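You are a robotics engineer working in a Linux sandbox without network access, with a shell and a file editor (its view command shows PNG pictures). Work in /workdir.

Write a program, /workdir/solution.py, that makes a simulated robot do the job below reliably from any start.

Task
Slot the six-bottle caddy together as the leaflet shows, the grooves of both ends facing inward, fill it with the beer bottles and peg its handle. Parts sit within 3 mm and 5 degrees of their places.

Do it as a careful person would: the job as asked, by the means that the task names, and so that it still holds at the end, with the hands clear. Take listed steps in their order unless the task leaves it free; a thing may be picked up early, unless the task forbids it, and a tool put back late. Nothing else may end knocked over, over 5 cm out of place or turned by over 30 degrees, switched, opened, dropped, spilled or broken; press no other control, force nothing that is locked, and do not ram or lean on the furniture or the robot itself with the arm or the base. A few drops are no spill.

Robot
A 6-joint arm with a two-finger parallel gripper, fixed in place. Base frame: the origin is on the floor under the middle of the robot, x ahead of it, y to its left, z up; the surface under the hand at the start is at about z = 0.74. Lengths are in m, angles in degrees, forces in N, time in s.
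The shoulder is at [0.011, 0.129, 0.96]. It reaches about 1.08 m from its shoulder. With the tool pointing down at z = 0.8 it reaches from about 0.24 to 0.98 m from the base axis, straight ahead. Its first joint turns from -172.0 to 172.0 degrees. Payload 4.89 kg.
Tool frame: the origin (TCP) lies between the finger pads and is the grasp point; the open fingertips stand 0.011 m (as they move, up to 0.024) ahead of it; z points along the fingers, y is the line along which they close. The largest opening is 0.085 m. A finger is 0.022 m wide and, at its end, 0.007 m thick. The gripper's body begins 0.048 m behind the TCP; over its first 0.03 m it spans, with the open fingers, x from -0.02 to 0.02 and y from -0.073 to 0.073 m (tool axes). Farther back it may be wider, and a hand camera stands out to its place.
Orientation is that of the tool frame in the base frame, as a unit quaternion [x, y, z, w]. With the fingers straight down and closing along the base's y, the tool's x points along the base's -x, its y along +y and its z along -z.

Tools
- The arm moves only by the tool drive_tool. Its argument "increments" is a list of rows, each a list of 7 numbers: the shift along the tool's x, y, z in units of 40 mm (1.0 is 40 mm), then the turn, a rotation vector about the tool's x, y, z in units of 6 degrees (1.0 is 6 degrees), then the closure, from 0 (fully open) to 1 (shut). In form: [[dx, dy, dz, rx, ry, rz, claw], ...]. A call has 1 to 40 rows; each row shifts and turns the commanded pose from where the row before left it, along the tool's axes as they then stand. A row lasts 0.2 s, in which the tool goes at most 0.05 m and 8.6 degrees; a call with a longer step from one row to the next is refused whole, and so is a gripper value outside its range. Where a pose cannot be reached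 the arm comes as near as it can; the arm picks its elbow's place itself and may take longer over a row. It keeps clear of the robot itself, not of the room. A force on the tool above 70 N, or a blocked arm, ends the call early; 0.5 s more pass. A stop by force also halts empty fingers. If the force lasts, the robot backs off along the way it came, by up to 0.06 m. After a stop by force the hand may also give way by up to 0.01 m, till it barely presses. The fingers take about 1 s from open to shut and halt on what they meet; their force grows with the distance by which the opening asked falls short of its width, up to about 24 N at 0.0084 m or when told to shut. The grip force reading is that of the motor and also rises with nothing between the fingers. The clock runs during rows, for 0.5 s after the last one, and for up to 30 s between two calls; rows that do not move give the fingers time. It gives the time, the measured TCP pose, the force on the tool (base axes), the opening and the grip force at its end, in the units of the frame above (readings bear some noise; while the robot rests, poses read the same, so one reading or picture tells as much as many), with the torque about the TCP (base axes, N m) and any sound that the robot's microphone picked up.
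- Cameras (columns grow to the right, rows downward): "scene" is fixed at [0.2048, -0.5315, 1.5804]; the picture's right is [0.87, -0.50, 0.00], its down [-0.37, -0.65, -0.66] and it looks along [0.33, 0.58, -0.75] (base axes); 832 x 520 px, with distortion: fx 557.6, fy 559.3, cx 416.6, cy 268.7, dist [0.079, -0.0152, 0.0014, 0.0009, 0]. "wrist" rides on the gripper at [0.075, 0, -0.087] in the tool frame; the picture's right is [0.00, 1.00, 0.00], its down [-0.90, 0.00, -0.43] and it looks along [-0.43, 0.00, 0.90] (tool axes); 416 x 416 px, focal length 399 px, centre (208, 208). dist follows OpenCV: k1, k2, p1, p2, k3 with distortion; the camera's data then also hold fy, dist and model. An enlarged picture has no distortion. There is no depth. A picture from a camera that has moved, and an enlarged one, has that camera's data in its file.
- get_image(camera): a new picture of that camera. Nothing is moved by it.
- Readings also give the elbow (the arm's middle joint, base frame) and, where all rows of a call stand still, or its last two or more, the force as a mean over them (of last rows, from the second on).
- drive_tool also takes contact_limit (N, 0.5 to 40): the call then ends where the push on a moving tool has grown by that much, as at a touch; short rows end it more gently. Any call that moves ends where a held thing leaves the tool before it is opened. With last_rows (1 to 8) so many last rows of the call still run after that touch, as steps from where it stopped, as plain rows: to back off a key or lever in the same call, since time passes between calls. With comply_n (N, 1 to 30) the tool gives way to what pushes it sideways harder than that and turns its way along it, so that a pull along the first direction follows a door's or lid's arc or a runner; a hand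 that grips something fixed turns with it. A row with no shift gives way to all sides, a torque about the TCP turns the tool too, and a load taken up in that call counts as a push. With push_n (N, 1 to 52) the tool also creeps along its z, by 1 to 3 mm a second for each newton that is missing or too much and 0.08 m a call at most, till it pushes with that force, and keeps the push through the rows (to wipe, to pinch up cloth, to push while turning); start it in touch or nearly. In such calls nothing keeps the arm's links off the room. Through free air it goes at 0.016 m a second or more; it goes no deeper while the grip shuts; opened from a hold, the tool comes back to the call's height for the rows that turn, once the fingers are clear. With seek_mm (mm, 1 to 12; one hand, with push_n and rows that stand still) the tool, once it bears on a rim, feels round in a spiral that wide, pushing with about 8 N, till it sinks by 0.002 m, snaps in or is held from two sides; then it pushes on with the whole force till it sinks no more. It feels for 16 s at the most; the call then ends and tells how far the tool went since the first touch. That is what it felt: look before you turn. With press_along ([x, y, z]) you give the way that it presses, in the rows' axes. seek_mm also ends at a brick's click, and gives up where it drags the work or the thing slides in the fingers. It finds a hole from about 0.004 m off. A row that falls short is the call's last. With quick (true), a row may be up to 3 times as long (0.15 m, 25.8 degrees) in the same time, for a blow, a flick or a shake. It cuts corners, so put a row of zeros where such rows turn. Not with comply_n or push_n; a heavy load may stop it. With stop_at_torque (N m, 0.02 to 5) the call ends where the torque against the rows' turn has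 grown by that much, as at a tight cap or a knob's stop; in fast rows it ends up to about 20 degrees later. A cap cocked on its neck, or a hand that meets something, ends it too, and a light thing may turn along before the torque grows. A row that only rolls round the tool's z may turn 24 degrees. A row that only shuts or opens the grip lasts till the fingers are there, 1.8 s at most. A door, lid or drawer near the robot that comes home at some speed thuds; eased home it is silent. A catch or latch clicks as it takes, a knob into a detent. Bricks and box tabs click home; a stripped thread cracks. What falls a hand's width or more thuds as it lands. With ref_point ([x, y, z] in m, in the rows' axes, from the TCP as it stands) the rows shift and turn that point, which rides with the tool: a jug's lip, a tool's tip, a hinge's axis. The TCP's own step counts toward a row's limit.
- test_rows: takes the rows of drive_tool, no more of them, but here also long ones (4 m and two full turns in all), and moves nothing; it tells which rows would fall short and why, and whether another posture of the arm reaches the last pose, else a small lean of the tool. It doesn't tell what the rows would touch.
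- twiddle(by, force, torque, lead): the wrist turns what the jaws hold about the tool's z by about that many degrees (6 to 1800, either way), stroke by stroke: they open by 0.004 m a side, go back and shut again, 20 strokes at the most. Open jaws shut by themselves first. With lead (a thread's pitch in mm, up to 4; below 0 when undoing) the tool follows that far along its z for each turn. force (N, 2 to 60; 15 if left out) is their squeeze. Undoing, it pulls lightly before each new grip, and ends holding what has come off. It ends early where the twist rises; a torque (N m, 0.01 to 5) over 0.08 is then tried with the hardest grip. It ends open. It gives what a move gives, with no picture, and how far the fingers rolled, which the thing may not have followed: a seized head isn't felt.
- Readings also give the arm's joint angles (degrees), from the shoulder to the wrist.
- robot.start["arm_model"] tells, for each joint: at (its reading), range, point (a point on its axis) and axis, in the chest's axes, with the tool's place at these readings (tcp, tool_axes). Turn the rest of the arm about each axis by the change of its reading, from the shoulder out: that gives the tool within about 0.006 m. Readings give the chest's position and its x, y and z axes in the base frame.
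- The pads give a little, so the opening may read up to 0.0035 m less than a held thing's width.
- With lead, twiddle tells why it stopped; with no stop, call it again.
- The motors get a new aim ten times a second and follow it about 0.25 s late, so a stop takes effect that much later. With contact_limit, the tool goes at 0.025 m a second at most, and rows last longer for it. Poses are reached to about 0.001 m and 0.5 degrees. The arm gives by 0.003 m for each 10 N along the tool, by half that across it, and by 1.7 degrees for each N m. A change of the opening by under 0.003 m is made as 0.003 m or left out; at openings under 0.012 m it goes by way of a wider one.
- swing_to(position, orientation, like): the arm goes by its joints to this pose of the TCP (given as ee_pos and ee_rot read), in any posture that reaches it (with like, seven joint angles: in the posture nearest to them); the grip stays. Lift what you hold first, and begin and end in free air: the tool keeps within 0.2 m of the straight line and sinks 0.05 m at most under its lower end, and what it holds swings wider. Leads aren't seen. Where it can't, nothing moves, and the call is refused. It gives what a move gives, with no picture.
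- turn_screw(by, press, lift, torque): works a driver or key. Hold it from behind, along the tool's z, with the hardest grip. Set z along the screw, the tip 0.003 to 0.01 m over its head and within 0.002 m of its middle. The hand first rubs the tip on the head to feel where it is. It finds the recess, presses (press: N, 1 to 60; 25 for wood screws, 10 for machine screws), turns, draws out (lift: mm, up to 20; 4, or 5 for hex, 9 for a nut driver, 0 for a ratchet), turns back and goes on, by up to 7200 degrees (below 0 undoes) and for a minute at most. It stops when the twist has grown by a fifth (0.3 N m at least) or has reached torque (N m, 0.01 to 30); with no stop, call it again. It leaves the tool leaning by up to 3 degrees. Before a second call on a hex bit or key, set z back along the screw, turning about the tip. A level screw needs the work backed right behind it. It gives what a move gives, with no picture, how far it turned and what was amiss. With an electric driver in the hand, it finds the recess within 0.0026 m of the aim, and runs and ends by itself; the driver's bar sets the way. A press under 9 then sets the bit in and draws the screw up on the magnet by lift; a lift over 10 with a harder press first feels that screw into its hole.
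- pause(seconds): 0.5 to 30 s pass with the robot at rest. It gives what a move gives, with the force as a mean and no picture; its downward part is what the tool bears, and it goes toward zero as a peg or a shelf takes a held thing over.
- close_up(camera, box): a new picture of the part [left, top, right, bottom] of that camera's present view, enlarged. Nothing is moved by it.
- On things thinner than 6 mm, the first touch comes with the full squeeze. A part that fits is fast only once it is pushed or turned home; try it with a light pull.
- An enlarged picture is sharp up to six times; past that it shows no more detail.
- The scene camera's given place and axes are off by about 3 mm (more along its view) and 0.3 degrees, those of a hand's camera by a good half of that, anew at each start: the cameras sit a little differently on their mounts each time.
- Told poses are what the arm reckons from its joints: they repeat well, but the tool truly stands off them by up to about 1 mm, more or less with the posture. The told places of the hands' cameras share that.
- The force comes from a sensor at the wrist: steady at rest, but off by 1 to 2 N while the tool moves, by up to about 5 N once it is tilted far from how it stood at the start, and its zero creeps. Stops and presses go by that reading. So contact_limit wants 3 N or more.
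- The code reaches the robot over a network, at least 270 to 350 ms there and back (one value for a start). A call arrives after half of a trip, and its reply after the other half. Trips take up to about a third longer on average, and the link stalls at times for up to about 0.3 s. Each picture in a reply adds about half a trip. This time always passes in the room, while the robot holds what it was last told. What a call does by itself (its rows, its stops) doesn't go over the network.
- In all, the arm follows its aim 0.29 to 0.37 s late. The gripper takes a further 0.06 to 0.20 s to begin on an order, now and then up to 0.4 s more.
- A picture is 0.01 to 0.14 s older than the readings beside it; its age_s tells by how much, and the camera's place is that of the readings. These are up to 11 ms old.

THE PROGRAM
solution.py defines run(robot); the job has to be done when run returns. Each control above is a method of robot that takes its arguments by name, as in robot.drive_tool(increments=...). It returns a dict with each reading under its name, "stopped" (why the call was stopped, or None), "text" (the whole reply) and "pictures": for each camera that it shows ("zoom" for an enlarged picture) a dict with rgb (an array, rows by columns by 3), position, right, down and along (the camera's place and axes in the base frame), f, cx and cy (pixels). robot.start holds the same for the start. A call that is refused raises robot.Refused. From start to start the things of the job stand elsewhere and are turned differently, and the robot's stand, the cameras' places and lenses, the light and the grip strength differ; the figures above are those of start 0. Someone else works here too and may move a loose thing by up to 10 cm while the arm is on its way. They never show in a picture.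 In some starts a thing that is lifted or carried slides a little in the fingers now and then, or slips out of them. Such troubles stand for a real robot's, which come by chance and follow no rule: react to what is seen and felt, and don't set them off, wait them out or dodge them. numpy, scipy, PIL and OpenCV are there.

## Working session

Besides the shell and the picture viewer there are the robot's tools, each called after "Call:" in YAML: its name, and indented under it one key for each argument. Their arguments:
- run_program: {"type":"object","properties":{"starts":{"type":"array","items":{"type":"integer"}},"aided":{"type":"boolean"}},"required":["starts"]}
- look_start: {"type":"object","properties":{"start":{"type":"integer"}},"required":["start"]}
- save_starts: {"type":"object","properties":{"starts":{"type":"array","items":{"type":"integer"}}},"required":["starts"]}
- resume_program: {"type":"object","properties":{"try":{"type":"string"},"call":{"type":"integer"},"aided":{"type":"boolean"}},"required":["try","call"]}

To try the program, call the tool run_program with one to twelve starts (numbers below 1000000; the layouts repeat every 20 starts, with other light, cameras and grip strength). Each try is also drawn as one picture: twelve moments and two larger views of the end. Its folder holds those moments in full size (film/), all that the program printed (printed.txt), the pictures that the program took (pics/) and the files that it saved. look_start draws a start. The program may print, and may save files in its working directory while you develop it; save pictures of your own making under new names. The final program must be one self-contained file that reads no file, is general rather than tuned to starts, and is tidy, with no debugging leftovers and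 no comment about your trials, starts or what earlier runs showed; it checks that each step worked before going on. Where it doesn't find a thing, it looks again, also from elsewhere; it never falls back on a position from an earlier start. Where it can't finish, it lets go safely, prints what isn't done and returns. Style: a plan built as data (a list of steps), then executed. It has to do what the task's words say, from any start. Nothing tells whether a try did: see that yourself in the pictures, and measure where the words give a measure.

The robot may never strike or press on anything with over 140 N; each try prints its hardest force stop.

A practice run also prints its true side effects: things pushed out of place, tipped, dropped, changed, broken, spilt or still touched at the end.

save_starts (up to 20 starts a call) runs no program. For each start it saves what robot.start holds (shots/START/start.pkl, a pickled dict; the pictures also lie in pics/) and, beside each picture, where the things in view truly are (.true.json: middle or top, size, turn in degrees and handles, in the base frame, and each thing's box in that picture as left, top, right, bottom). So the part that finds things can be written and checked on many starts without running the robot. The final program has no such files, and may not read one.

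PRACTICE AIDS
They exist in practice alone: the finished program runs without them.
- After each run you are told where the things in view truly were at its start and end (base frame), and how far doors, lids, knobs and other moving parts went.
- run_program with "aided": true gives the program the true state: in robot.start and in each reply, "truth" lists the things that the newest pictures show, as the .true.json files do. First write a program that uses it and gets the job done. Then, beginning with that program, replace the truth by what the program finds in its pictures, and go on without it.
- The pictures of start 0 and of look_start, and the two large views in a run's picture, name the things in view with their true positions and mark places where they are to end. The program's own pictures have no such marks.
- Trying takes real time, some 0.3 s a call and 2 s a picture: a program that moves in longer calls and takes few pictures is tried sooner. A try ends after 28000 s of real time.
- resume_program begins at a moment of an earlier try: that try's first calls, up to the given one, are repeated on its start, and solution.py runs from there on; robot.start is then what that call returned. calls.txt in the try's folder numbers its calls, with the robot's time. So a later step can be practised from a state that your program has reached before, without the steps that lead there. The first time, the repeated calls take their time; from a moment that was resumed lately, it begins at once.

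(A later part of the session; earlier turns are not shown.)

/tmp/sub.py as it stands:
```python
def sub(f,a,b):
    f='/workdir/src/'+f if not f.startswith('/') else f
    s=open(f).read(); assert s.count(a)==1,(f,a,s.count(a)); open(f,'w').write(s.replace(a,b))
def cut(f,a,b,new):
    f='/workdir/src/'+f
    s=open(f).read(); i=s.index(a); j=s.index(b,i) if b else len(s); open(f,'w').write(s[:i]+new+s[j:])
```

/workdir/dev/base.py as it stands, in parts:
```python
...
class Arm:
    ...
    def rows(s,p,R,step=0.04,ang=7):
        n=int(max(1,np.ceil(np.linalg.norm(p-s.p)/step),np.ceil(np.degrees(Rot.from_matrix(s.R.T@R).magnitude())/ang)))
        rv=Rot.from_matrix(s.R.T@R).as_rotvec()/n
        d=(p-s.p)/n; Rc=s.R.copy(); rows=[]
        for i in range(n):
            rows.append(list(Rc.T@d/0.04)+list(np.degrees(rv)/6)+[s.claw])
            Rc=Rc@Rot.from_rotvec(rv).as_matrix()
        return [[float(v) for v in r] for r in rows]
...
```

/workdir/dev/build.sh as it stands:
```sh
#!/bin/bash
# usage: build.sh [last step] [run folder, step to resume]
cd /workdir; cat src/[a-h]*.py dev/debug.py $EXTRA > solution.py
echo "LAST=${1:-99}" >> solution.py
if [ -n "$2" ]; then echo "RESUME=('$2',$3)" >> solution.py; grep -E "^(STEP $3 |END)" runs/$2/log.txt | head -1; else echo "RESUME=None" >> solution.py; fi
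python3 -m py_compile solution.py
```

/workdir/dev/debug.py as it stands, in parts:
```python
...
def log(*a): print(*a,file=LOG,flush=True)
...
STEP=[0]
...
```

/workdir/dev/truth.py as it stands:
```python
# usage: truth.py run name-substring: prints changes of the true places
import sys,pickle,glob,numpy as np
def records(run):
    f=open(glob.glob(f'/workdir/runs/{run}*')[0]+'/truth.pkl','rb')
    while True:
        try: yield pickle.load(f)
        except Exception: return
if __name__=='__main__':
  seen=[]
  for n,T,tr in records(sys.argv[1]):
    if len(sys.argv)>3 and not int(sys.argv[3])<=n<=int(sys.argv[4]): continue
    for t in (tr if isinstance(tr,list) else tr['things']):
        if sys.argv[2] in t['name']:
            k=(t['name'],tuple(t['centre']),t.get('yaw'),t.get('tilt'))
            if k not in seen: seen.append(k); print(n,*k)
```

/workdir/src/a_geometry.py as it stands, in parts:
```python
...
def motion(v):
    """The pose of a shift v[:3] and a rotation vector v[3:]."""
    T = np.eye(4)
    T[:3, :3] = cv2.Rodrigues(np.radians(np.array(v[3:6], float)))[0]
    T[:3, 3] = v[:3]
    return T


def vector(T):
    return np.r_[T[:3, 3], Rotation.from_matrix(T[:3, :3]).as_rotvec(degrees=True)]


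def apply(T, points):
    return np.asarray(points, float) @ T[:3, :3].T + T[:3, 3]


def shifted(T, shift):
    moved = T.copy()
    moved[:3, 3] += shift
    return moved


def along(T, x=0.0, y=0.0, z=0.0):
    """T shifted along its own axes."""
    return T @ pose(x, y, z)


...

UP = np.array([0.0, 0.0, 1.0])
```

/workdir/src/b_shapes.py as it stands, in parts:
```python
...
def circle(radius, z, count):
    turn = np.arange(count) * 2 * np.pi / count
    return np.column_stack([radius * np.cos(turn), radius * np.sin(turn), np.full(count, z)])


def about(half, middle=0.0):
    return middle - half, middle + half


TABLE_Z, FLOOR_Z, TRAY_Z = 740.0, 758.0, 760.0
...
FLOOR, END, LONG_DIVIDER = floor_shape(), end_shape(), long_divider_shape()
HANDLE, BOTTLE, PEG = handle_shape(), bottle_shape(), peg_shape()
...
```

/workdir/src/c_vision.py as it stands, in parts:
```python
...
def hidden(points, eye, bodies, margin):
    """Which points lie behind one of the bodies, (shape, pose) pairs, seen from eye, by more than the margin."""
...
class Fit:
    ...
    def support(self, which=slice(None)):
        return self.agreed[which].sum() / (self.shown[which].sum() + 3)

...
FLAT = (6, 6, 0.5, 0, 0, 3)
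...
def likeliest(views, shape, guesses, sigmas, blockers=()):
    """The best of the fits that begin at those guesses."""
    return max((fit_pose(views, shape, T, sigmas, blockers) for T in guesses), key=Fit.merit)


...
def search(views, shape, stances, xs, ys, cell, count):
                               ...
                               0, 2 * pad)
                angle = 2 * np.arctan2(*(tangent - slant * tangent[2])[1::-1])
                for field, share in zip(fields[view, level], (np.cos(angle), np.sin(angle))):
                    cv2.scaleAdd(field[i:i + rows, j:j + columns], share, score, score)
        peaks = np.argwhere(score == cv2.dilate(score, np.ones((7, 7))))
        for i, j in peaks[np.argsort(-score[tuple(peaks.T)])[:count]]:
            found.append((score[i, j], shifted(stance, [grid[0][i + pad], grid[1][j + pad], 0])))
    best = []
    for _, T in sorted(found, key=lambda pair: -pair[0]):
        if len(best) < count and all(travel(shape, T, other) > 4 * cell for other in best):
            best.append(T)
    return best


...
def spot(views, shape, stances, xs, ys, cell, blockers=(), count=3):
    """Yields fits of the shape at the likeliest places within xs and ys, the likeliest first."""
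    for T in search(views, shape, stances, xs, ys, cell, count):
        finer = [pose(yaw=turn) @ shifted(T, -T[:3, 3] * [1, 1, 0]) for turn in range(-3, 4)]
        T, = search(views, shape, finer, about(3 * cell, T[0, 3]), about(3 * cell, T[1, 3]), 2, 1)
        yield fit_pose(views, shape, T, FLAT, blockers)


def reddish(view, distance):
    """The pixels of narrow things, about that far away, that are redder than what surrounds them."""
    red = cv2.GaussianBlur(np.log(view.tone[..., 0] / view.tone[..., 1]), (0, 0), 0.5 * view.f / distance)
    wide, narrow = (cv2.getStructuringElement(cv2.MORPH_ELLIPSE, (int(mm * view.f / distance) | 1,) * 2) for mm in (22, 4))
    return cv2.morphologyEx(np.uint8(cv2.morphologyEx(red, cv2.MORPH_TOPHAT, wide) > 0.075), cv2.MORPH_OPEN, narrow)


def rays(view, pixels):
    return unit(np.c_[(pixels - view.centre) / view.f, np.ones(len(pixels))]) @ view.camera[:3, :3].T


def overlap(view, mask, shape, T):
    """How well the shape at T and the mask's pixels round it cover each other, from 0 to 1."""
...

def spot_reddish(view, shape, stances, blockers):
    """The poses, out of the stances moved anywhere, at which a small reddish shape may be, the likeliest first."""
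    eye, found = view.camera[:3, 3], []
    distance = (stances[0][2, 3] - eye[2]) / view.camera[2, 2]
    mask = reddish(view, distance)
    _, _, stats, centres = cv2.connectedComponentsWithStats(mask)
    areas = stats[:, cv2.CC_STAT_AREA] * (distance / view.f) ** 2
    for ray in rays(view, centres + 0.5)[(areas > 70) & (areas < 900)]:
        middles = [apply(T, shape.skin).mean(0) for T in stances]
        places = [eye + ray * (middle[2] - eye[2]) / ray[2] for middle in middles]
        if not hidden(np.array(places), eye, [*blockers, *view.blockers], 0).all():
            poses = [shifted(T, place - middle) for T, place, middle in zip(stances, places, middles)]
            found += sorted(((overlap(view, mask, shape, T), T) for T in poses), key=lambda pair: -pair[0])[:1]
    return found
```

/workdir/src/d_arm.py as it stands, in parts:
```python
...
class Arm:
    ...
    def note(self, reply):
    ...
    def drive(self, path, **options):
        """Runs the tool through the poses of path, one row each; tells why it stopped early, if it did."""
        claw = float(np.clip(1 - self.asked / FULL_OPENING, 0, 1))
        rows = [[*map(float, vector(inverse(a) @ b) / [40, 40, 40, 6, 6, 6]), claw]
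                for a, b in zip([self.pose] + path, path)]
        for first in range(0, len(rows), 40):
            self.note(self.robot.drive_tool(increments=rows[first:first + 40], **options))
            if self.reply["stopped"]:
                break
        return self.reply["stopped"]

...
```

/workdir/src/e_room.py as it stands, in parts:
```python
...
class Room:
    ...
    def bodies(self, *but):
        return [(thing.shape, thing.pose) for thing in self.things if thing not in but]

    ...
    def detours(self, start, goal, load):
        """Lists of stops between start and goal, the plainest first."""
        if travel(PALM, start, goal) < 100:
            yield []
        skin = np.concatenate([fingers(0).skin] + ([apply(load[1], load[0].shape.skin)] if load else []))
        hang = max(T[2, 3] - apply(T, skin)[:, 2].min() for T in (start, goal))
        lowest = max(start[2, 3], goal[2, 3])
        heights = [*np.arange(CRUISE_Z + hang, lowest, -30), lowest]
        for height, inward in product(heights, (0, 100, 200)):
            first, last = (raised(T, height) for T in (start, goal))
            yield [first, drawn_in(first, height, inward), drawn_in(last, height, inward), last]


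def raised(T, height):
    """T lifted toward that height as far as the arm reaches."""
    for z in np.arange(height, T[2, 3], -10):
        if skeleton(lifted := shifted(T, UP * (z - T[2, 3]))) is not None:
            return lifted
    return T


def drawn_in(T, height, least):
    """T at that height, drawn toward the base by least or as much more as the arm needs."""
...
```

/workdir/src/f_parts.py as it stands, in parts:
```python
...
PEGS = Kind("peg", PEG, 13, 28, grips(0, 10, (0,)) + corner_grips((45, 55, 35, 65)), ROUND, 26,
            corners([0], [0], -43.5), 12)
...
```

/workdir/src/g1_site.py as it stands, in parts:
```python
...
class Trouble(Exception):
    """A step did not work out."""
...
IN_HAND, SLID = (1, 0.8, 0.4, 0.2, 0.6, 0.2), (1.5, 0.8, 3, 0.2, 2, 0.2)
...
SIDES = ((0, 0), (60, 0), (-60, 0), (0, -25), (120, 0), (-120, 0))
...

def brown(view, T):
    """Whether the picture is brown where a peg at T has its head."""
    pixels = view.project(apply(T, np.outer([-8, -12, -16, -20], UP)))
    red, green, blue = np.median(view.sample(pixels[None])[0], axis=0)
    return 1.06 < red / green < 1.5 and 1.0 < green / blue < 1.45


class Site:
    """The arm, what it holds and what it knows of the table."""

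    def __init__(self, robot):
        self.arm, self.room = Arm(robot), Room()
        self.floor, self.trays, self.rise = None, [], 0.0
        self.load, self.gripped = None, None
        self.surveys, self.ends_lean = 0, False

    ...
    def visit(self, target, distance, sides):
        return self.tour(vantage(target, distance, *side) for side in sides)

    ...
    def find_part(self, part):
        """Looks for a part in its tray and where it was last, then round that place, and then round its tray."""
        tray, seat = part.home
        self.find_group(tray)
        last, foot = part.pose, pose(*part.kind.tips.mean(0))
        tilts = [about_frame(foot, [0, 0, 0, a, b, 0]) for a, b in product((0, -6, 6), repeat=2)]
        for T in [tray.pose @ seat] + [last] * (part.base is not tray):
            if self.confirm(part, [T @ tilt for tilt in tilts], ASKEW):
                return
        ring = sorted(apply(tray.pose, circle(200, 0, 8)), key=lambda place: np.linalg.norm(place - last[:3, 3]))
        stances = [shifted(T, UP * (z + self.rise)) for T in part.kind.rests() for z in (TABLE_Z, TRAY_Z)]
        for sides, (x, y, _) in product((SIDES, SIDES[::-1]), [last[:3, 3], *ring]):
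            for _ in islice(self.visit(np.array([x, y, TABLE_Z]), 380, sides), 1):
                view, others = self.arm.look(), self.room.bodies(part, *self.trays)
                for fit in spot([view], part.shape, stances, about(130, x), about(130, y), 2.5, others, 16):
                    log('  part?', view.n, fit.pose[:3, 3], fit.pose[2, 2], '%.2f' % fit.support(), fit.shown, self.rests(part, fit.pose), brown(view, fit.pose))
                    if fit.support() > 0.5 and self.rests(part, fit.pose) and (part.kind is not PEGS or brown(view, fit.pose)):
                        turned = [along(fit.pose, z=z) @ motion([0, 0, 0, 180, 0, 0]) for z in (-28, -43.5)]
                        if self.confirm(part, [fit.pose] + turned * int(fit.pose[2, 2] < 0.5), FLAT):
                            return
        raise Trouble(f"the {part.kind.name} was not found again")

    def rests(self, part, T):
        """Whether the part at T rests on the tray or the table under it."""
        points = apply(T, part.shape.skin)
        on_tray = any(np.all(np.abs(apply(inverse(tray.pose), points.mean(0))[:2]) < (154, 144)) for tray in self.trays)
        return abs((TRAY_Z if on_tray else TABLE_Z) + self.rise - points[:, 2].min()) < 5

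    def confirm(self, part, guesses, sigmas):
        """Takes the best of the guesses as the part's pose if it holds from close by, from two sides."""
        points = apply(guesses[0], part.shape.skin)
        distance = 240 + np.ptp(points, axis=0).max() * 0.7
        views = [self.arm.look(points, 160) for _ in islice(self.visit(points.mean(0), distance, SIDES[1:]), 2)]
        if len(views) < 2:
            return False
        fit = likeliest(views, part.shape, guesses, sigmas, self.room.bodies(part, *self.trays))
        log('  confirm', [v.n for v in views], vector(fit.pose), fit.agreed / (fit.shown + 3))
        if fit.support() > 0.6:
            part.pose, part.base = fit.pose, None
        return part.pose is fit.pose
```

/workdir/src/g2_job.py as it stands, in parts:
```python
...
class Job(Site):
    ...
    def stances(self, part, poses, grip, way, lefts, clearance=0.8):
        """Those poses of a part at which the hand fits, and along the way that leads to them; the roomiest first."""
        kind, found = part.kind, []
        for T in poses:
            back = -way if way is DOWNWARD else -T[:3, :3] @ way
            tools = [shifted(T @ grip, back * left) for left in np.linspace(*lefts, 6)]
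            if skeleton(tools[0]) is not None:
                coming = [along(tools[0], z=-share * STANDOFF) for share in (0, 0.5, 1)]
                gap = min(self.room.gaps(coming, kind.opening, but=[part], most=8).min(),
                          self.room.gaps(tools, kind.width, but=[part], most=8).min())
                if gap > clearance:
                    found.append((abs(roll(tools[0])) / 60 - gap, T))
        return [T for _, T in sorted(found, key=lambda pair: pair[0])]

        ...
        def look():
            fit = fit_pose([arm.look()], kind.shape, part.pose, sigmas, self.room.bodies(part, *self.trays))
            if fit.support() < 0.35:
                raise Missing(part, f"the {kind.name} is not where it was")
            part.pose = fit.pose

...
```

View /workdir/view/p.png

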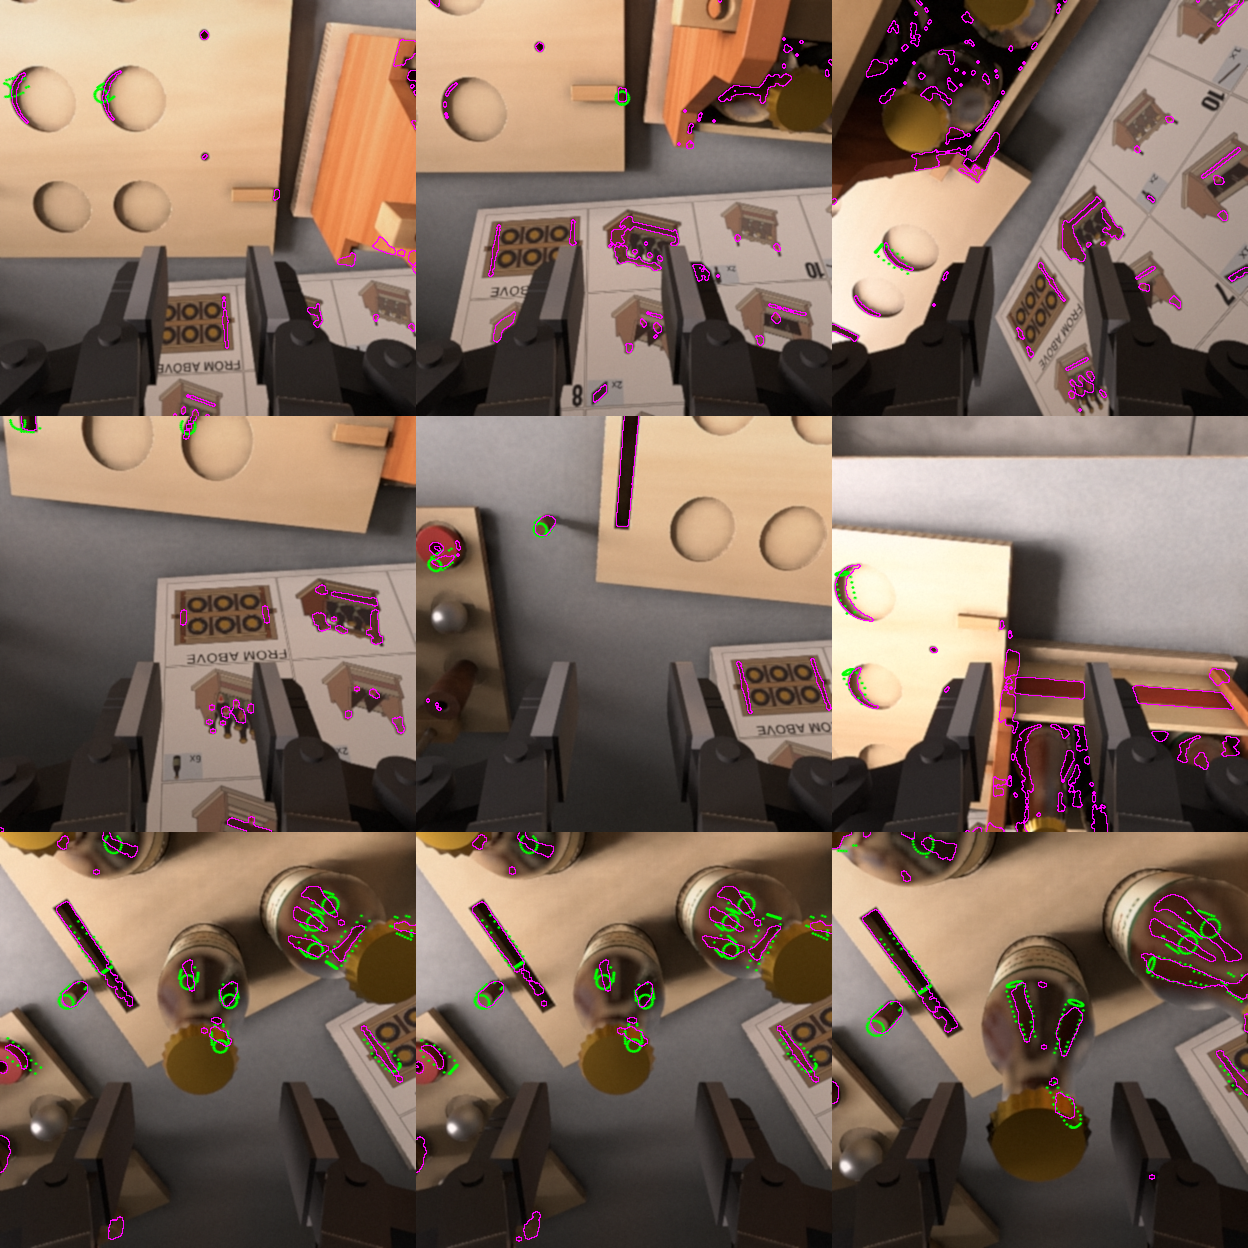

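```bash
cd /workdir && python3 - <<'E'
exec(open('/tmp/sub.py').read())
cut('c_vision.py','def spot_reddish',None,'''def spot_reddish(view, shape, stances, possible):
    """The possible poses, out of the stances moved anywhere, of a small reddish shape; the likeliest first."""
    eye, found = view.camera[:3, 3], []
    distance = (stances[0][2, 3] - eye[2]) / view.camera[2, 2]
    mask, middles = reddish(view, distance), [apply(T, shape.skin).mean(0) for T in stances]
    _, _, stats, centres = cv2.connectedComponentsWithStats(mask)
    areas = stats[:, cv2.CC_STAT_AREA] * (distance / view.f) ** 2
    for ray in rays(view, centres + 0.5)[(areas > 70) & (areas < 900)]:
        poses = (shifted(T, eye + ray * (middle[2] - eye[2]) / ray[2] - middle) for T, middle in zip(stances, middles))
        found += sorted(((overlap(view, mask, shape, T), T) for T in poses if possible(T)), key=first)[-1:]
    return [T for score, T in sorted(found, key=first, reverse=True) if score > 0.45]
''')
sub('a_geometry.py','''UP = np.array''','''def first(pair):
    return pair[0]


UP = np.array''')
sub('c_vision.py','sorted(found, key=lambda pair: -pair[0])','sorted(found, key=first, reverse=True)')
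sub('g2_job.py','sorted(found, key=lambda pair: pair[0])','sorted(found, key=first)')
sub('d_arm.py','''for first in range(0, len(rows), 40):
            self.note(self.robot.drive_tool(increments=rows[first:first + 40], **options))''','''for k in range(0, len(rows), 40):
            self.note(self.robot.drive_tool(increments=rows[k:k + 40], **options))''')
sub('e_room.py','''first, last = (raised(T, height) for T in (start, goal))
            yield [first, drawn_in(first, height, inward), drawn_in(last, height, inward), last]''','''up, down = (raised(T, height) for T in (start, goal))
            yield [up, drawn_in(up, height, inward), drawn_in(down, height, inward), down]''')
cut('g1_site.py','def brown(','class Site','')
cut('g1_site.py','        stances = [shifted(T, UP * (z + self.rise))',None,'''        for sides, (x, y, _) in product((SIDES, SIDES[::-1]), [last[:3, 3], *ring]):
            for _ in islice(self.visit(np.array([x, y, TABLE_Z]), 400, sides), 1):
                for T in self.strays(part, self.arm.look(), x, y):
                    ways = [T] + [along(T, z=-40) @ motion([0, 0, 0, 180, 0, 0])] * (part.kind is PEGS and T[2, 2] < 0.5)
                    if self.confirm(part, [shifted(way, step) for way in ways for step in (0, *circle(3, 0, 5))], FLAT):
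                        return
        raise Trouble(f"the {part.kind.name} was not found again")

    def strays(self, part, view, x, y):
        """The poses round that place at which the view may show the part; pegs are told by their colour."""
        others = self.room.bodies(part, *self.trays)
        stances = [shifted(T, UP * (z + self.rise)) for T in part.kind.rests() for z in (TABLE_Z, TRAY_Z)]

        def possible(T):
            points = apply(T, part.shape.skin)
            middle = points.mean(0, keepdims=True)
            on_tray = any(np.all(np.abs(apply(inverse(tray.pose), middle)[0, :2]) < (154, 144)) for tray in self.trays)
            rests = abs((TRAY_Z if on_tray else TABLE_Z) + self.rise - points[:, 2].min()) < 5
            return rests and not hidden(middle, view.camera[:3, 3], [*others, *view.blockers], 0)[0]

        if part.kind is PEGS:
            return spot_reddish(view, PEG, stances, possible)
        fits = spot([view], part.shape, stances, about(130, x), about(130, y), 2.5, others, 8)
        return (fit.pose for fit in fits if fit.support() > 0.5 and possible(fit.pose))

    def confirm(self, part, guesses, sigmas):
        """Takes the best of the guesses as the part's pose if it holds from close by, from two sides."""
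        points = apply(guesses[0], part.shape.skin)
        distance = 240 + np.ptp(points, axis=0).max() * 0.7
        views = [self.arm.look(points, 160) for _ in islice(self.visit(points.mean(0), distance, SIDES[1:]), 2)]
        if len(views) < 2:
            return False
        fit = likeliest(views, part.shape, guesses, sigmas, self.room.bodies(part, *self.trays))
        coloured = part.kind is not PEGS or all(overlap(v, reddish(v, distance), PEG, fit.pose) > 0.45 for v in views)
        log('  confirm', [v.n for v in views], vector(fit.pose), fit.agreed / (fit.shown + 3), np.array([overlap(v, reddish(v, distance), part.shape, fit.pose) for v in views]))
        if fit.support() > 0.55 and coloured:
            part.pose, part.base = fit.pose, None
        return part.pose is fit.pose

''')
sub('g1_site.py','[along(T, z=-40) @ motion([0, 0, 0, 180, 0, 0])] * (part.kind is PEGS and T[2, 2] < 0.5)','[along(T, z=-40) @ motion([0, 0, 0, 180, 0, 0])] * int(part.kind is PEGS and T[2, 2] < 0.5)')
E
grep -n "first" src/*.py | grep -v '"""' | head -20; bash dev/build.sh 99 028_start31 20
```

```text
src/a_geometry.py:66:def first(pair):
src/c_vision.py:205:    for _, T in sorted(found, key=first, reverse=True):
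src/c_vision.py:254:        found += sorted(((overlap(view, mask, shape, T), T) for T in poses if possible(T)), key=first)[-1:]
src/c_vision.py:255:    return [T for score, T in sorted(found, key=first, reverse=True) if score > 0.45]
src/f_parts.py:10:    grips: list       # tool poses in the part's frame, the best first
src/g2_job.py:158:        return [T for _, T in sorted(found, key=first)]
src/h_plan.py:21:    ("handle, first end", Job.start_handle, (END_X + 6 + HANDLE_HALF, (FREE, 0.7, 0.8), 8)),
STEP 20 peg call 734 real 1282 cpu 145
```

Call:
resume_program:
  try: "028_start31"
  call: 734
  aided: true

```text
start 31: the program ran to its end; ended at 1791 s after 131 calls; force stops 0; side effects: none; picture: runs/029_start31/film.png
truly, at the start (base frame, m): caddy floor middle [0.76, 0.034, 0.749], turned -95.0 degrees; caddy end middle [0.782, 0.458, 0.854], turned -90.0 degrees; handle peg middle [0.793, -0.413, 0.762], turned -49.0 degrees; caddy end middle [0.782, -0.386, 0.854], turned 90.0 degrees; handle peg middle [0.596, -0.447, 0.746], turned 8.0 degrees; maple slat middle [0.764, 0.374, 0.765], turned 0.0 degrees; maple slat middle [0.764, 0.272, 0.765], turned 0.0 degrees; red slat middle [0.764, 0.408, 0.765], turned 0.0 degrees; red slat middle [0.764, 0.306, 0.765], turned 0.0 degrees; maple slat middle [0.764, 0.238, 0.765], turned 0.0 degrees; maple slat middle [0.764, 0.34, 0.765], turned 0.0 degrees; long divider middle [0.585, 0.34, 0.784], turned -90.0 degrees; short divider middle [0.629, 0.413, 0.781], turned -90.0 degrees; short divider middle [0.629, 0.267, 0.781], turned -90.0 degrees; small beer bottle middle [0.622, -0.242, 0.837], turned -150.0 degrees; small beer bottle middle [0.722, -0.242, 0.837], turned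 -125.0 degrees
truly, at the end (base frame, m): caddy floor middle [0.76, 0.033, 0.749], turned -95.0 degrees; caddy end middle [0.769, 0.135, 0.852], turned -95.0 degrees; handle peg middle [0.749, -0.083, 0.952], turned -9.0 degrees; caddy end middle [0.751, -0.069, 0.852], turned 85.0 degrees; handle peg middle [0.771, 0.148, 0.952], turned -84.0 degrees; maple slat middle [0.826, 0.026, 0.828], turned -95.0 degrees; red slat middle [0.695, 0.039, 0.8], turned -95.0 degrees; maple slat middle [0.695, 0.039, 0.828], turned -95.0 degrees; maple slat middle [0.695, 0.039, 0.772], turned -95.0 degrees; short divider middle [0.757, 0.0, 0.788], turned 175.0 degrees; short divider middle [0.763, 0.067, 0.788], turned 174.0 degrees; small beer bottle middle [0.721, -0.031, 0.841], turned 174.0 degrees; small beer bottle middle [0.727, 0.036, 0.841], turned -101.0 degrees; small beer bottle middle [0.733, 0.103, 0.841], turned -14.0 degrees; small beer bottle middle [0.787, -0.036, 0.841], turned 10.0 degrees; small beer bottle middle [0.796, 0.029, 0.841], turned -25.0 degrees
20 738 the peg is not where it was
21 797 the peg is not where it was
done
```

```bash
cd /workdir && cut -c1-175 runs/029_start31/log.txt | grep -vE "^  fit|^   d[0-9]+ t[0-9]+ r[0-9]{2} " | sed 's/   d/d/; s/{.contact_limit.: /{/' | cut -c1-140
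```

```text
STEP 20 peg call 734 real 0 cpu 1
  choose [ 772.67 -182.71  787.81] grip [0] roll 5
TROUBLE 738 Missing('the peg is not where it was')
d741 t1480 r1 [ 773.1 -182.   845.4] F [ 1.5 -0.8  0.8] M [-0.01  0.03 -0.03] w25.8    
  confirm [746, 748] [ 766.71 -181.32  786.2    -0.12   -5.43   -0.02] [0.21 0.33] [0.13 0.19]
d751 t1508 r6 [ 823.4 -116.4 1034. ] F [ 0.5 -1.5  1.6] M [-0.01 -0.   -0.05] w25.8    
d753 t1511 r8 [ 681.6  -58.6 1034.2] F [ 1.8 -0.7  0.7] M [-0.02  0.   -0.02] w25.8    
d755 t1515 r8 [ 540.4 -116.6 1033.6] F [ 1.  -0.9  1.4] M [-0.02  0.03 -0.03] w25.8    
  confirm [758, 760] [ 639.48 -256.08  766.73   -0.79   90.      0.79] [0.44 0.39] [0.01 0.24]
  confirm [764, 766] [ 599.21 -469.16  746.48   62.94   73.12  -62.94] [0.94 0.88] [0.97 0.92]
  choose [ 599.21 -469.16  746.48] grip [1] roll 17
d769 t1558 r9 [ 599.7 -470.3  764.6] F [-0.2 -1.9  2.4] M [ 0.01  0.01 -0.03] w25.8 {6}   
d771 t1560 r1 [ 599.7 -470.5  764.9] F [-0.3 -2.3  3.1] M [ 0.11  0.01 -0.06] w12.9    
d772 t1562 r7 [ 599.8 -470.5  790.1] F [ 0.2 -2.1  1.7] M [-0.01 -0.01 -0.05] w12.9    
d774 t1573 r5 [ 773.5  166.6 1025.2] F [3.9 1.3 0.4] M [-0.02  0.01 -0.03] w12.9    
d777 t1578 r4 [ 772.9  167.  1007.7] F [3.4 1.5 0.9] M [ 0.    0.   -0.03] w12.9    
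d778 t1580 r3 [772.7 166.9 998.6] F [3.9 1.8 0.1] M [ 0.01  0.01 -0.  ] w12.9 {4.0}   
  advance 20.5 -> 20.4
d781 t1584 r4 [773.2 168.  998.5] F [3.5 2.1 0.4] M [-0.01 -0.   -0.02] w12.9    
d782 t1586 r4 [772.8 167.9 999.4] F [3.1 2.3 0.4] M [ 0.01  0.01 -0.03] w12.9    
d783 t1588 r4 [773.8 167.5 998.9] F [4.6 1.4 0. ] M [-0.02  0.   -0.01] w12.9    
d784 t1590 r4 [772.7 167.8 998.7] F [ 4.4  1.4 -0.1] M [ 0.    0.   -0.02] w12.9    
d785 t1592 r4 [772.5 166.9 999. ] F [4.3 1.8 1. ] M [0.   0.   0.01] w12.9    
d786 t1594 r4 [773.2 167.7 998.7] F [3.2 1.3 0.3] M [ 0.01 -0.    0.  ] w12.9    
  align 786 [-0.31  0.18 -0.1 ]
d787 t1595 r2 [773.4 167.8 990.9] F [4.5 1.7 0.1] M [-0.02  0.   -0.02] w12.9    
d788 t1597 r2 [773.3 167.8 984.8] F [4.1 1.3 1.1] M [ 0.01 -0.01 -0.01] w12.9    
  feel [] level 15.5 left 6.5 miss [-0.27  0.26  6.5 ] felt [0. 0. 0. 0. 0. 0.]
d789 t1599 r8 [773.3 168.1 975.9] F [4.2 2.  2.8] M [-0.32 -0.05  0.06] w12.9 {12} stopped in row 8: the force on the tool changed by as muc
  advance 0.0 -> -2.3
d790 t1601 r1 [773.1 168.  975.4] F [3.6 2.2 0.8] M [ 0.   -0.01  0.01] w28.5    
d791 t1603 r6 [ 776.6  199.  1008. ] F [3.9 1.4 0. ] M [ 0.01 -0.   -0.03] w28.5    
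  placed [-1.31 -0.24 -0.09  0.    0.   -0.  ] floor [760.32  32.97 758.48   0.    -0.    84.75]
STEP 21 peg call 793 real 109 cpu 11
  choose [ 672.32 -180.86  788.27] grip [0] roll 1
TROUBLE 797 Missing('the peg is not where it was')
d800 t1618 r1 [ 672.6 -179.1  845.4] F [ 1.7 -0.8  1.4] M [-0.    0.01 -0.01] w28.5    
  confirm [805, 807] [ 666.69 -181.23  785.8     1.09   -5.      0.03] [0.21 0.3 ] [0.17 0.2 ]
  confirm [811, 813] [ 796.32 -385.95  766.65    1.43   89.99   -1.43] [0.43 0.55] [0.04 0.2 ]
  confirm [817, 819] [ 638.93 -260.47  766.75    0.93   90.     -0.93] [0.43 0.44] [0.18 0.42]
  confirm [829, 831] [ 796.21 -413.85  746.51  126.74    1.18 -126.74] [0.44 0.33] [0.06 0.06]
  confirm [835, 837] [ 793.5  -413.85  784.08    0.      0.      0.  ] [0.92 0.89] [0.91 0.94]
  choose [ 793.5  -413.85  784.08] grip [0] roll -9
d842 t1740 r1 [ 794.3 -413.8  796.3] F [ 2.4 -0.7  0.6] M [-0.01  0.03  0.  ] w12.9    
d843 t1742 r7 [ 794.3 -413.7  822.2] F [ 2.5 -1.8  0. ] M [-0.02  0.04 -0.02] w12.9    
d848 t1759 r3 [ 749.   -83.4 1006.8] F [ 2.  -1.6  1.6] M [-0.    0.02  0.01] w12.9 {4.0}   
  advance 20.5 -> 20.1
d851 t1763 r4 [ 749.7  -82.5 1007.2] F [ 1.5 -0.9  0.9] M [-0.03  0.02 -0.01] w12.9    
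d852 t1765 r4 [ 750.4  -84.  1007.5] F [ 2.  -1.6  1. ] M [-0.05  0.02 -0.01] w12.9    
d853 t1767 r4 [ 749.5  -83.6 1007.3] F [ 1.7 -2.3  0.5] M [-0.02 -0.   -0.01] w12.9    
d854 t1769 r4 [ 750.2  -82.6 1007.3] F [ 1.2 -1.2  0.9] M [ 0.    0.01 -0.  ] w12.9    
d855 t1770 r4 [ 750.1  -83.6 1007.5] F [ 2.2 -0.6  0.4] M [-0.01  0.01 -0.01] w12.9    
  align 855 [ 0.05 -0.14  0.35]
d856 t1772 r2 [749.9 -83.6 998.3] F [ 1.6 -0.7  1.1] M [-0.02 -0.02 -0.01] w12.9    
d857 t1773 r2 [749.8 -83.5 993.5] F [ 2.5 -1.1  0.9] M [-0.01  0.01  0.01] w12.9    
  feel [] level 15.5 left 6.9 miss [-0.27 -0.12  6.85] felt [0. 0. 0. 0. 0. 0.]
d858 t1776 r8 [750.1 -83.6 986.3] F [ 2.  -0.9  1.6] M [ 0.01 -0.03 -0.02] w12.9 {12} stopped in row 8: the force on the tool changed by as 
  advance 0.0 -> -0.3
d859 t1778 r1 [750.1 -83.7 985.2] F [ 1.7 -1.3  1. ] M [-0.01  0.01  0.01] w28.5    
d860 t1780 r6 [ 750.   -83.8 1030.8] F [ 2.1 -0.7  0.8] M [-0.03  0.02 -0.01] w28.5    
  placed [ 0.36  0.13 -0.12 -0.01 -0.    0.16] floor [760.65  31.28 758.57   0.     0.01  84.55]
END call 862 real 249 cpu 22
d863 t1784 r1 [ 750.1  -83.9 1030.7] F [ 1.9 -0.6  0.8] M [-0.02  0.02 -0.02] w28.5    
```

View /workdir/runs/029_start31/film.png

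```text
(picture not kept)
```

```bash
cd /workdir && cat > dev/leans.py <<'E'
# usage: leans.py run n0 n1: true offsets of ends, handle and pegs in the floor's frame
import sys; sys.path.insert(0,'/workdir/dev')
from truth import records
import numpy as np
last=None; fl=None
for n,T,tr in records(sys.argv[1]):
    for t in tr:
        if t['name']=='caddy floor': fl=t
    if not int(sys.argv[2])<=n<=int(sys.argv[3]) or fl is None or not any(t['name']=='caddy floor' for t in tr): continue
    a=np.radians(fl['yaw']); R=np.array([[np.cos(a),np.sin(a)],[-np.sin(a),np.cos(a)]])
    o=[(t['name'].split()[-1],*np.round(R@(np.array(t['centre'][:2])-fl['centre'][:2])*1000).astype(int).tolist(),round(t['centre'][2]*1000),t.get('tilt')) for t in tr if t['name'] in ('caddy end','oak handle bar') or 'peg' in t['name'] and t['centre'][2]>.9]
    o=(fl['centre'][:2],sorted(o))
    if o!=last and len(o[1])>1: print(n,*o[0],*o[1]); last=o
E
python3 dev/leans.py 028 640 790; echo; python3 dev/leans.py 029 0 900; awk '/^STEP 19/,/^STEP 20/' runs/028_start31/log.txt | grep -v "^  fit" | tail -32 | cut -c1-130
```

```text
640 0.76 0.034 ('end', -102, 0, 852, 0) ('end', 102, 0, 852, 0)
652 0.76 0.033 ('end', -98, 0, 852, 3) ('end', 106, -1, 852, 3)
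655 0.76 0.033 ('end', -98, 0, 852, 2) ('end', 106, -1, 852, 3)
666 0.76 0.033 ('end', -102, 0, 852, 0) ('end', 106, -1, 852, 3)
678 0.76 0.033 ('end', -102, 0, 852, 0) ('end', 106, -1, 852, 2)
683 0.76 0.033 ('end', -101, 0, 852, 0) ('end', 106, -1, 852, 2)
689 0.76 0.033 ('end', -103, 1, 852, 0) ('end', 105, -1, 852, 2)
693 0.76 0.033 ('end', -102, 0, 852, 0) ('end', 105, -1, 852, 2)
707 0.76 0.033 ('end', -107, 1, 852, 3) ('end', 105, -1, 852, 2)
717 0.76 0.033 ('end', -102, 0, 852, 0) ('end', 101, 0, 852, 0)
720 0.76 0.033 ('end', -102, 0, 852, 0) ('end', 102, 0, 852, 0)
723 0.76 0.033 ('end', -101, 0, 852, 1) ('end', 103, -1, 852, 1)
726 0.76 0.033 ('end', -100, 0, 852, 1) ('end', 104, -1, 852, 1)
729 0.76 0.033 ('end', -101, 0, 852, 1) ('end', 103, -1, 852, 1)
733 0.76 0.033 ('end', -102, 0, 852, 0) ('end', 102, 0, 852, 0)
740 0.76 0.033 ('bar', -1, 0, 936, 0) ('end', -102, 0, 852, 0) ('end', 102, 0, 852, 0)
744 0.76 0.033 ('end', -102, 0, 852, 0) ('end', 102, 0, 852, 0)
746 0.76 0.033 ('bar', -1, 0, 936, 0) ('end', -102, 0, 852, 0) ('end', 102, 0, 852, 0)
784 0.76 0.035 ('end', -105, 1, 852, 2) ('end', 102, 0, 852, 0)
789 0.76 0.035 ('bar', -4, 1, 936, 0) ('end', -105, 1, 852, 2) ('end', 102, 0, 852, 0)
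790 0.76 0.035 ('end', -105, 1, 852, 2) ('end', 102, 0, 852, 0)

736 0.76 0.033 ('end', -102, 0, 852, 0) ('end', 102, 0, 852, 0)
740 0.76 0.033 ('bar', -1, 0, 936, 0) ('end', -102, 0, 852, 0) ('end', 102, 0, 852, 0)
744 0.76 0.033 ('end', -102, 0, 852, 0) ('end', 102, 0, 852, 0)
746 0.76 0.033 ('bar', -1, 0, 936, 0) ('end', -102, 0, 852, 0) ('end', 102, 0, 852, 0)
752 0.76 0.033 ('end', -102, 0, 852, 0) ('end', 102, 0, 852, 0)
756 0.76 0.033 ('bar', -1, 0, 936, 0) ('end', -102, 0, 852, 0) ('end', 102, 0, 852, 0)
775 0.76 0.033 ('bar', -1, 0, 936, 0) ('end', -102, 0, 852, 0) ('end', 102, 0, 852, 0) ('peg', -116, 2, 1001, 0)
776 0.76 0.033 ('end', -102, 0, 852, 0) ('end', 102, 0, 852, 0) ('peg', -116, 2, 1001, 0)
779 0.76 0.033 ('end', -102, 0, 852, 0) ('end', 102, 0, 852, 0) ('peg', -117, 1, 975, 0)
792 0.76 0.033 ('end', -102, 0, 852, 0) ('end', 102, 0, 852, 0) ('peg', -117, 1, 952, 0)
796 0.76 0.033 ('bar', -1, 0, 936, 0) ('end', -102, 0, 852, 0) ('end', 102, 0, 852, 0) ('peg', -117, 1, 952, 0)
803 0.76 0.033 ('end', -102, 0, 852, 0) ('end', 102, 0, 852, 0) ('peg', -117, 1, 952, 0)
805 0.76 0.033 ('bar', -1, 0, 936, 0) ('end', -102, 0, 852, 0) ('end', 102, 0, 852, 0) ('peg', -117, 1, 952, 0)
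821 0.76 0.033 ('end', -102, 0, 852, 0) ('end', 102, 0, 852, 0) ('peg', -117, 1, 952, 0)
823 0.76 0.033 ('bar', -1, 0, 936, 0) ('end', -102, 0, 852, 0) ('end', 102, 0, 852, 0) ('peg', -117, 1, 952, 0)
845 0.76 0.033 ('end', -102, 0, 852, 0) ('end', 102, 0, 852, 0) ('peg', -117, 1, 952, 0) ('peg', 119, -1, 1020, 1)
849 0.76 0.033 ('end', -102, 0, 852, 0) ('end', 102, 0, 852, 0) ('peg', -117, 1, 952, 0) ('peg', 117, -2, 973, 1)
861 0.76 0.033 ('end', -102, 0, 852, 0) ('end', 102, 0, 852, 0) ('peg', -116, 1, 952, 0) ('peg', 117, -1, 952, 0)
   d702 t1417 r4 [757.2   6.5 953.7] F [ 1.5 -0.4  1.2] M [ 0.04 -0.02 -0.05] w14.8    
  align 702 [ 0.23 -0.2   0.11]
   d703 t1419 r2 [756.7  -1.  954. ] F [ 1.3 -0.4  0.6] M [ 0.03  0.02 -0.02] w14.8    
   d704 t1420 r2 [755.9  -7.2 954. ] F [2.2 0.2 0.6] M [ 0.08 -0.   -0.05] w14.8    
   d705 t1422 r2 [755.4 -11.8 953.6] F [1.1 2.4 2.9] M [ 0.44  0.07 -0.04] w14.8    
  feel [0] level 34.0 left 20.4 miss [-20.38  -0.27   0.01] felt [ 0.   -0.21 -1.24 -0.01  0.    0.  ]
   d706 t1424 r7 [757.6   5.2 953.9] F [ 1.3 -1.6  0.5] M [ 0.05  0.02 -0.02] w14.8    
   d709 t1430 r5 [758.1   6.7 954. ] F [ 1.4 -1.4  0.6] M [-0.05  0.   -0.01] w14.8    
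  align 709 [-0.06 -0.27 -0.26]
   d710 t1431 r2 [757.7  -0.9 953.7] F [ 1.5 -0.2  1.7] M [-0.06  0.02 -0.01] w14.8    
   d711 t1433 r2 [756.4  -7.3 954.2] F [ 0.9 -0.6  1.3] M [-0.1  -0.02 -0.01] w14.8    
   d712 t1434 r2 [756.2 -13.1 954.2] F [ 1.1 -0.3  0.6] M [-0.07 -0.03 -0.01] w14.8    
  feel [] level 34.0 left 19.1 miss [-19.15  -0.26   0.02] felt [-0.    0.9  -0.32  0.16  0.    0.  ]
   d713 t1436 r2 [755.1 -20.8 954.1] F [ 0.8 -0.4  1.3] M [-0.06  0.03 -0.03] w14.8 {'contact_limit': 4.0}   
  advance 12.0 -> 11.4
   d714 t1437 r1 [755.2 -20.5 953.9] F [ 0.7 -0.4  4.8] M [-0.06  0.11 -0.04] w14.8    
   d715 t1439 r5 [755.  -25.3 954.2] F [0.3 1.3 3.9] M [ 0.15  0.15 -0.03] w14.8 {'contact_limit': 4.0} stopped in row 4: the forc
   d716 t1440 r3 [754.7 -29.7 953.8] F [ 0.8 -0.9  3.9] M [-0.09 -0.05 -0.03] w14.8 {'contact_limit': 4.0} stopped in row 3: the f
  advance 0.0 -> 2.5
  holes [-99.6  103.12] left 3.026604781720536 [array([-0.76, -0.02,  0.35,  0.01,  0.14, -0.11]), array([ 0.55,  0.  ,  0.36,  0.
   d719 t1445 r1 [754.6 -30.8 954.1] F [ 1.8 -0.3  5. ] M [ 0.02 -0.09 -0.04] w14.8 {'contact_limit': 4}   
  holes [-99.39 103.22] left 2.137931654298825 [array([-0.33, -0.  ,  0.07,  0.01,  0.35, -0.01]), array([ 0.51, -0.14,  0.08,  0.
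   d722 t1449 r1 [754.5 -32.6 953.8] F [1.  0.  5.1] M [ 0.07  0.15 -0.04] w14.8 {'contact_limit': 4}   
  holes [-99.57 103.08] left -0.367860132734279 [array([ 0.49, -0.02, -0.29,  0.02,  0.84, -0.  ]), array([-0.18, -0.2 , -0.3 ,  0
   d725 t1455 r1 [754.  -34.2 954.2] F [ 2.7 -0.5  5.3] M [ 0.01 -0.21 -0.03] w14.8 {'contact_limit': 4}   
  holes [-101.53  103.05] left -1.624957817917391 [array([-0.37, -0.25,  0.16, -0.01,  0.89,  0.03]), array([ 0.41, -0.04,  0.16, 
   d728 t1460 r1 [754.1 -33.2 954.1] F [ 0.4 -0.4  4.8] M [ 0.03  0.19 -0.04] w14.8    
  holes [-101.08  102.69] left -0.2968515517558501 [array([-0.2 , -0.11,  0.07,  0.01,  0.55,  0.05]), array([ 0.42, -0.29,  0.09,
   d731 t1466 r1 [754.3 -32.9 954.1] F [ 1.4 -0.9  0.3] M [-0.01  0.   -0.03] w25.8    
   d732 t1468 r6 [754.3 -32.9 996.8] F [ 1.7 -1.5  0.2] M [-0.02  0.01 -0.06] w25.8    
  holes [-104.6    99.82] [ 1.33 -0.01  0.53  0.03  0.59 -0.07] [array([-0.02,  0.12, -0.1 ,  0.02, -0.34, -0.11]), array([ 0.23, 
STEP 20 peg call 734 real 1282 cpu 145
```

```bash
cd /workdir; for d in runs/025_start2{1,2,3,4,5,6,7,8,9} runs/025_start3{0,1,2} runs/027*; do echo $d $(stat -c %y $d/state0.pkl 2>/dev/null| cut -c12-19) $(stat -c %y $d/log.txt | cut -c12-19) $(grep -E "^(STEP|END)" $d/log.txt | tail -1); done; du -sh runs/028_start31; bash dev/build.sh
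```

```text
runs/025_start21 04:25:40 04:25:48 STEP 0 find the parts call 0 real 0
runs/025_start22 04:26:04 04:56:20 STEP 18 handle, first end call 525 real 1605
runs/025_start23 04:26:27 04:45:35 STEP 10 short divider call 298 real 1120
runs/025_start24 04:26:27 05:02:13 STEP 18 handle, first end call 815 real 2020
runs/025_start25 04:26:26 04:41:47 STEP 3 maple slat call 105 real 713
runs/025_start26 04:26:27 04:38:01 STEP 2 end call 42 real 594
runs/025_start27 04:25:40 04:44:05 STEP 10 short divider call 270 real 1076
runs/025_start28 04:26:03 04:52:03 STEP 18 handle, first end call 490 real 1548
runs/025_start29 04:26:03 04:55:05 STEP 18 handle, first end call 511 real 1602
runs/025_start30 04:26:04 04:52:14 STEP 10 short divider call 546 real 1528
runs/025_start31 04:25:40 04:25:48 STEP 0 find the parts call 0 real 0
runs/025_start32 04:25:40 04:25:48 STEP 0 find the parts call 0 real 0
runs/027_start24 05:32:28 05:33:52 STEP 1 end call 22 real 50 cpu 10
runs/027_start26 05:32:28 05:33:54 STEP 1 end call 24 real 57 cpu 10
runs/027_start28 05:32:27 05:33:57 STEP 1 end call 24 real 56 cpu 11
runs/027_start31 05:32:28 05:33:47 STEP 1 end call 22 real 52 cpu 11
623M	runs/028_start31
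```

```bash
cd /workdir && rm -rf runs/025_* runs/026_* runs/027_* runs/018* runs/019* runs/020* runs/021* runs/024*; cat > dev/sum.sh <<'E'
#!/bin/bash
# usage: sum.sh prefix: one block per run
for d in /workdir/runs/$1*; do echo "== $(basename $d) $(grep -E '^(END)' $d/log.txt) taps $(grep -c 'feel \[[0-9]' $d/log.txt)"; awk '/^STEP/{s=$2} /^TROUBLE|^GAVE|^FAILED|SLID/{print "  " s, $0}' $d/log.txt | cut -c1-110 | head -${2:-8}; done
E
chmod +x dev/sum.sh
```

```text
(no output)
```

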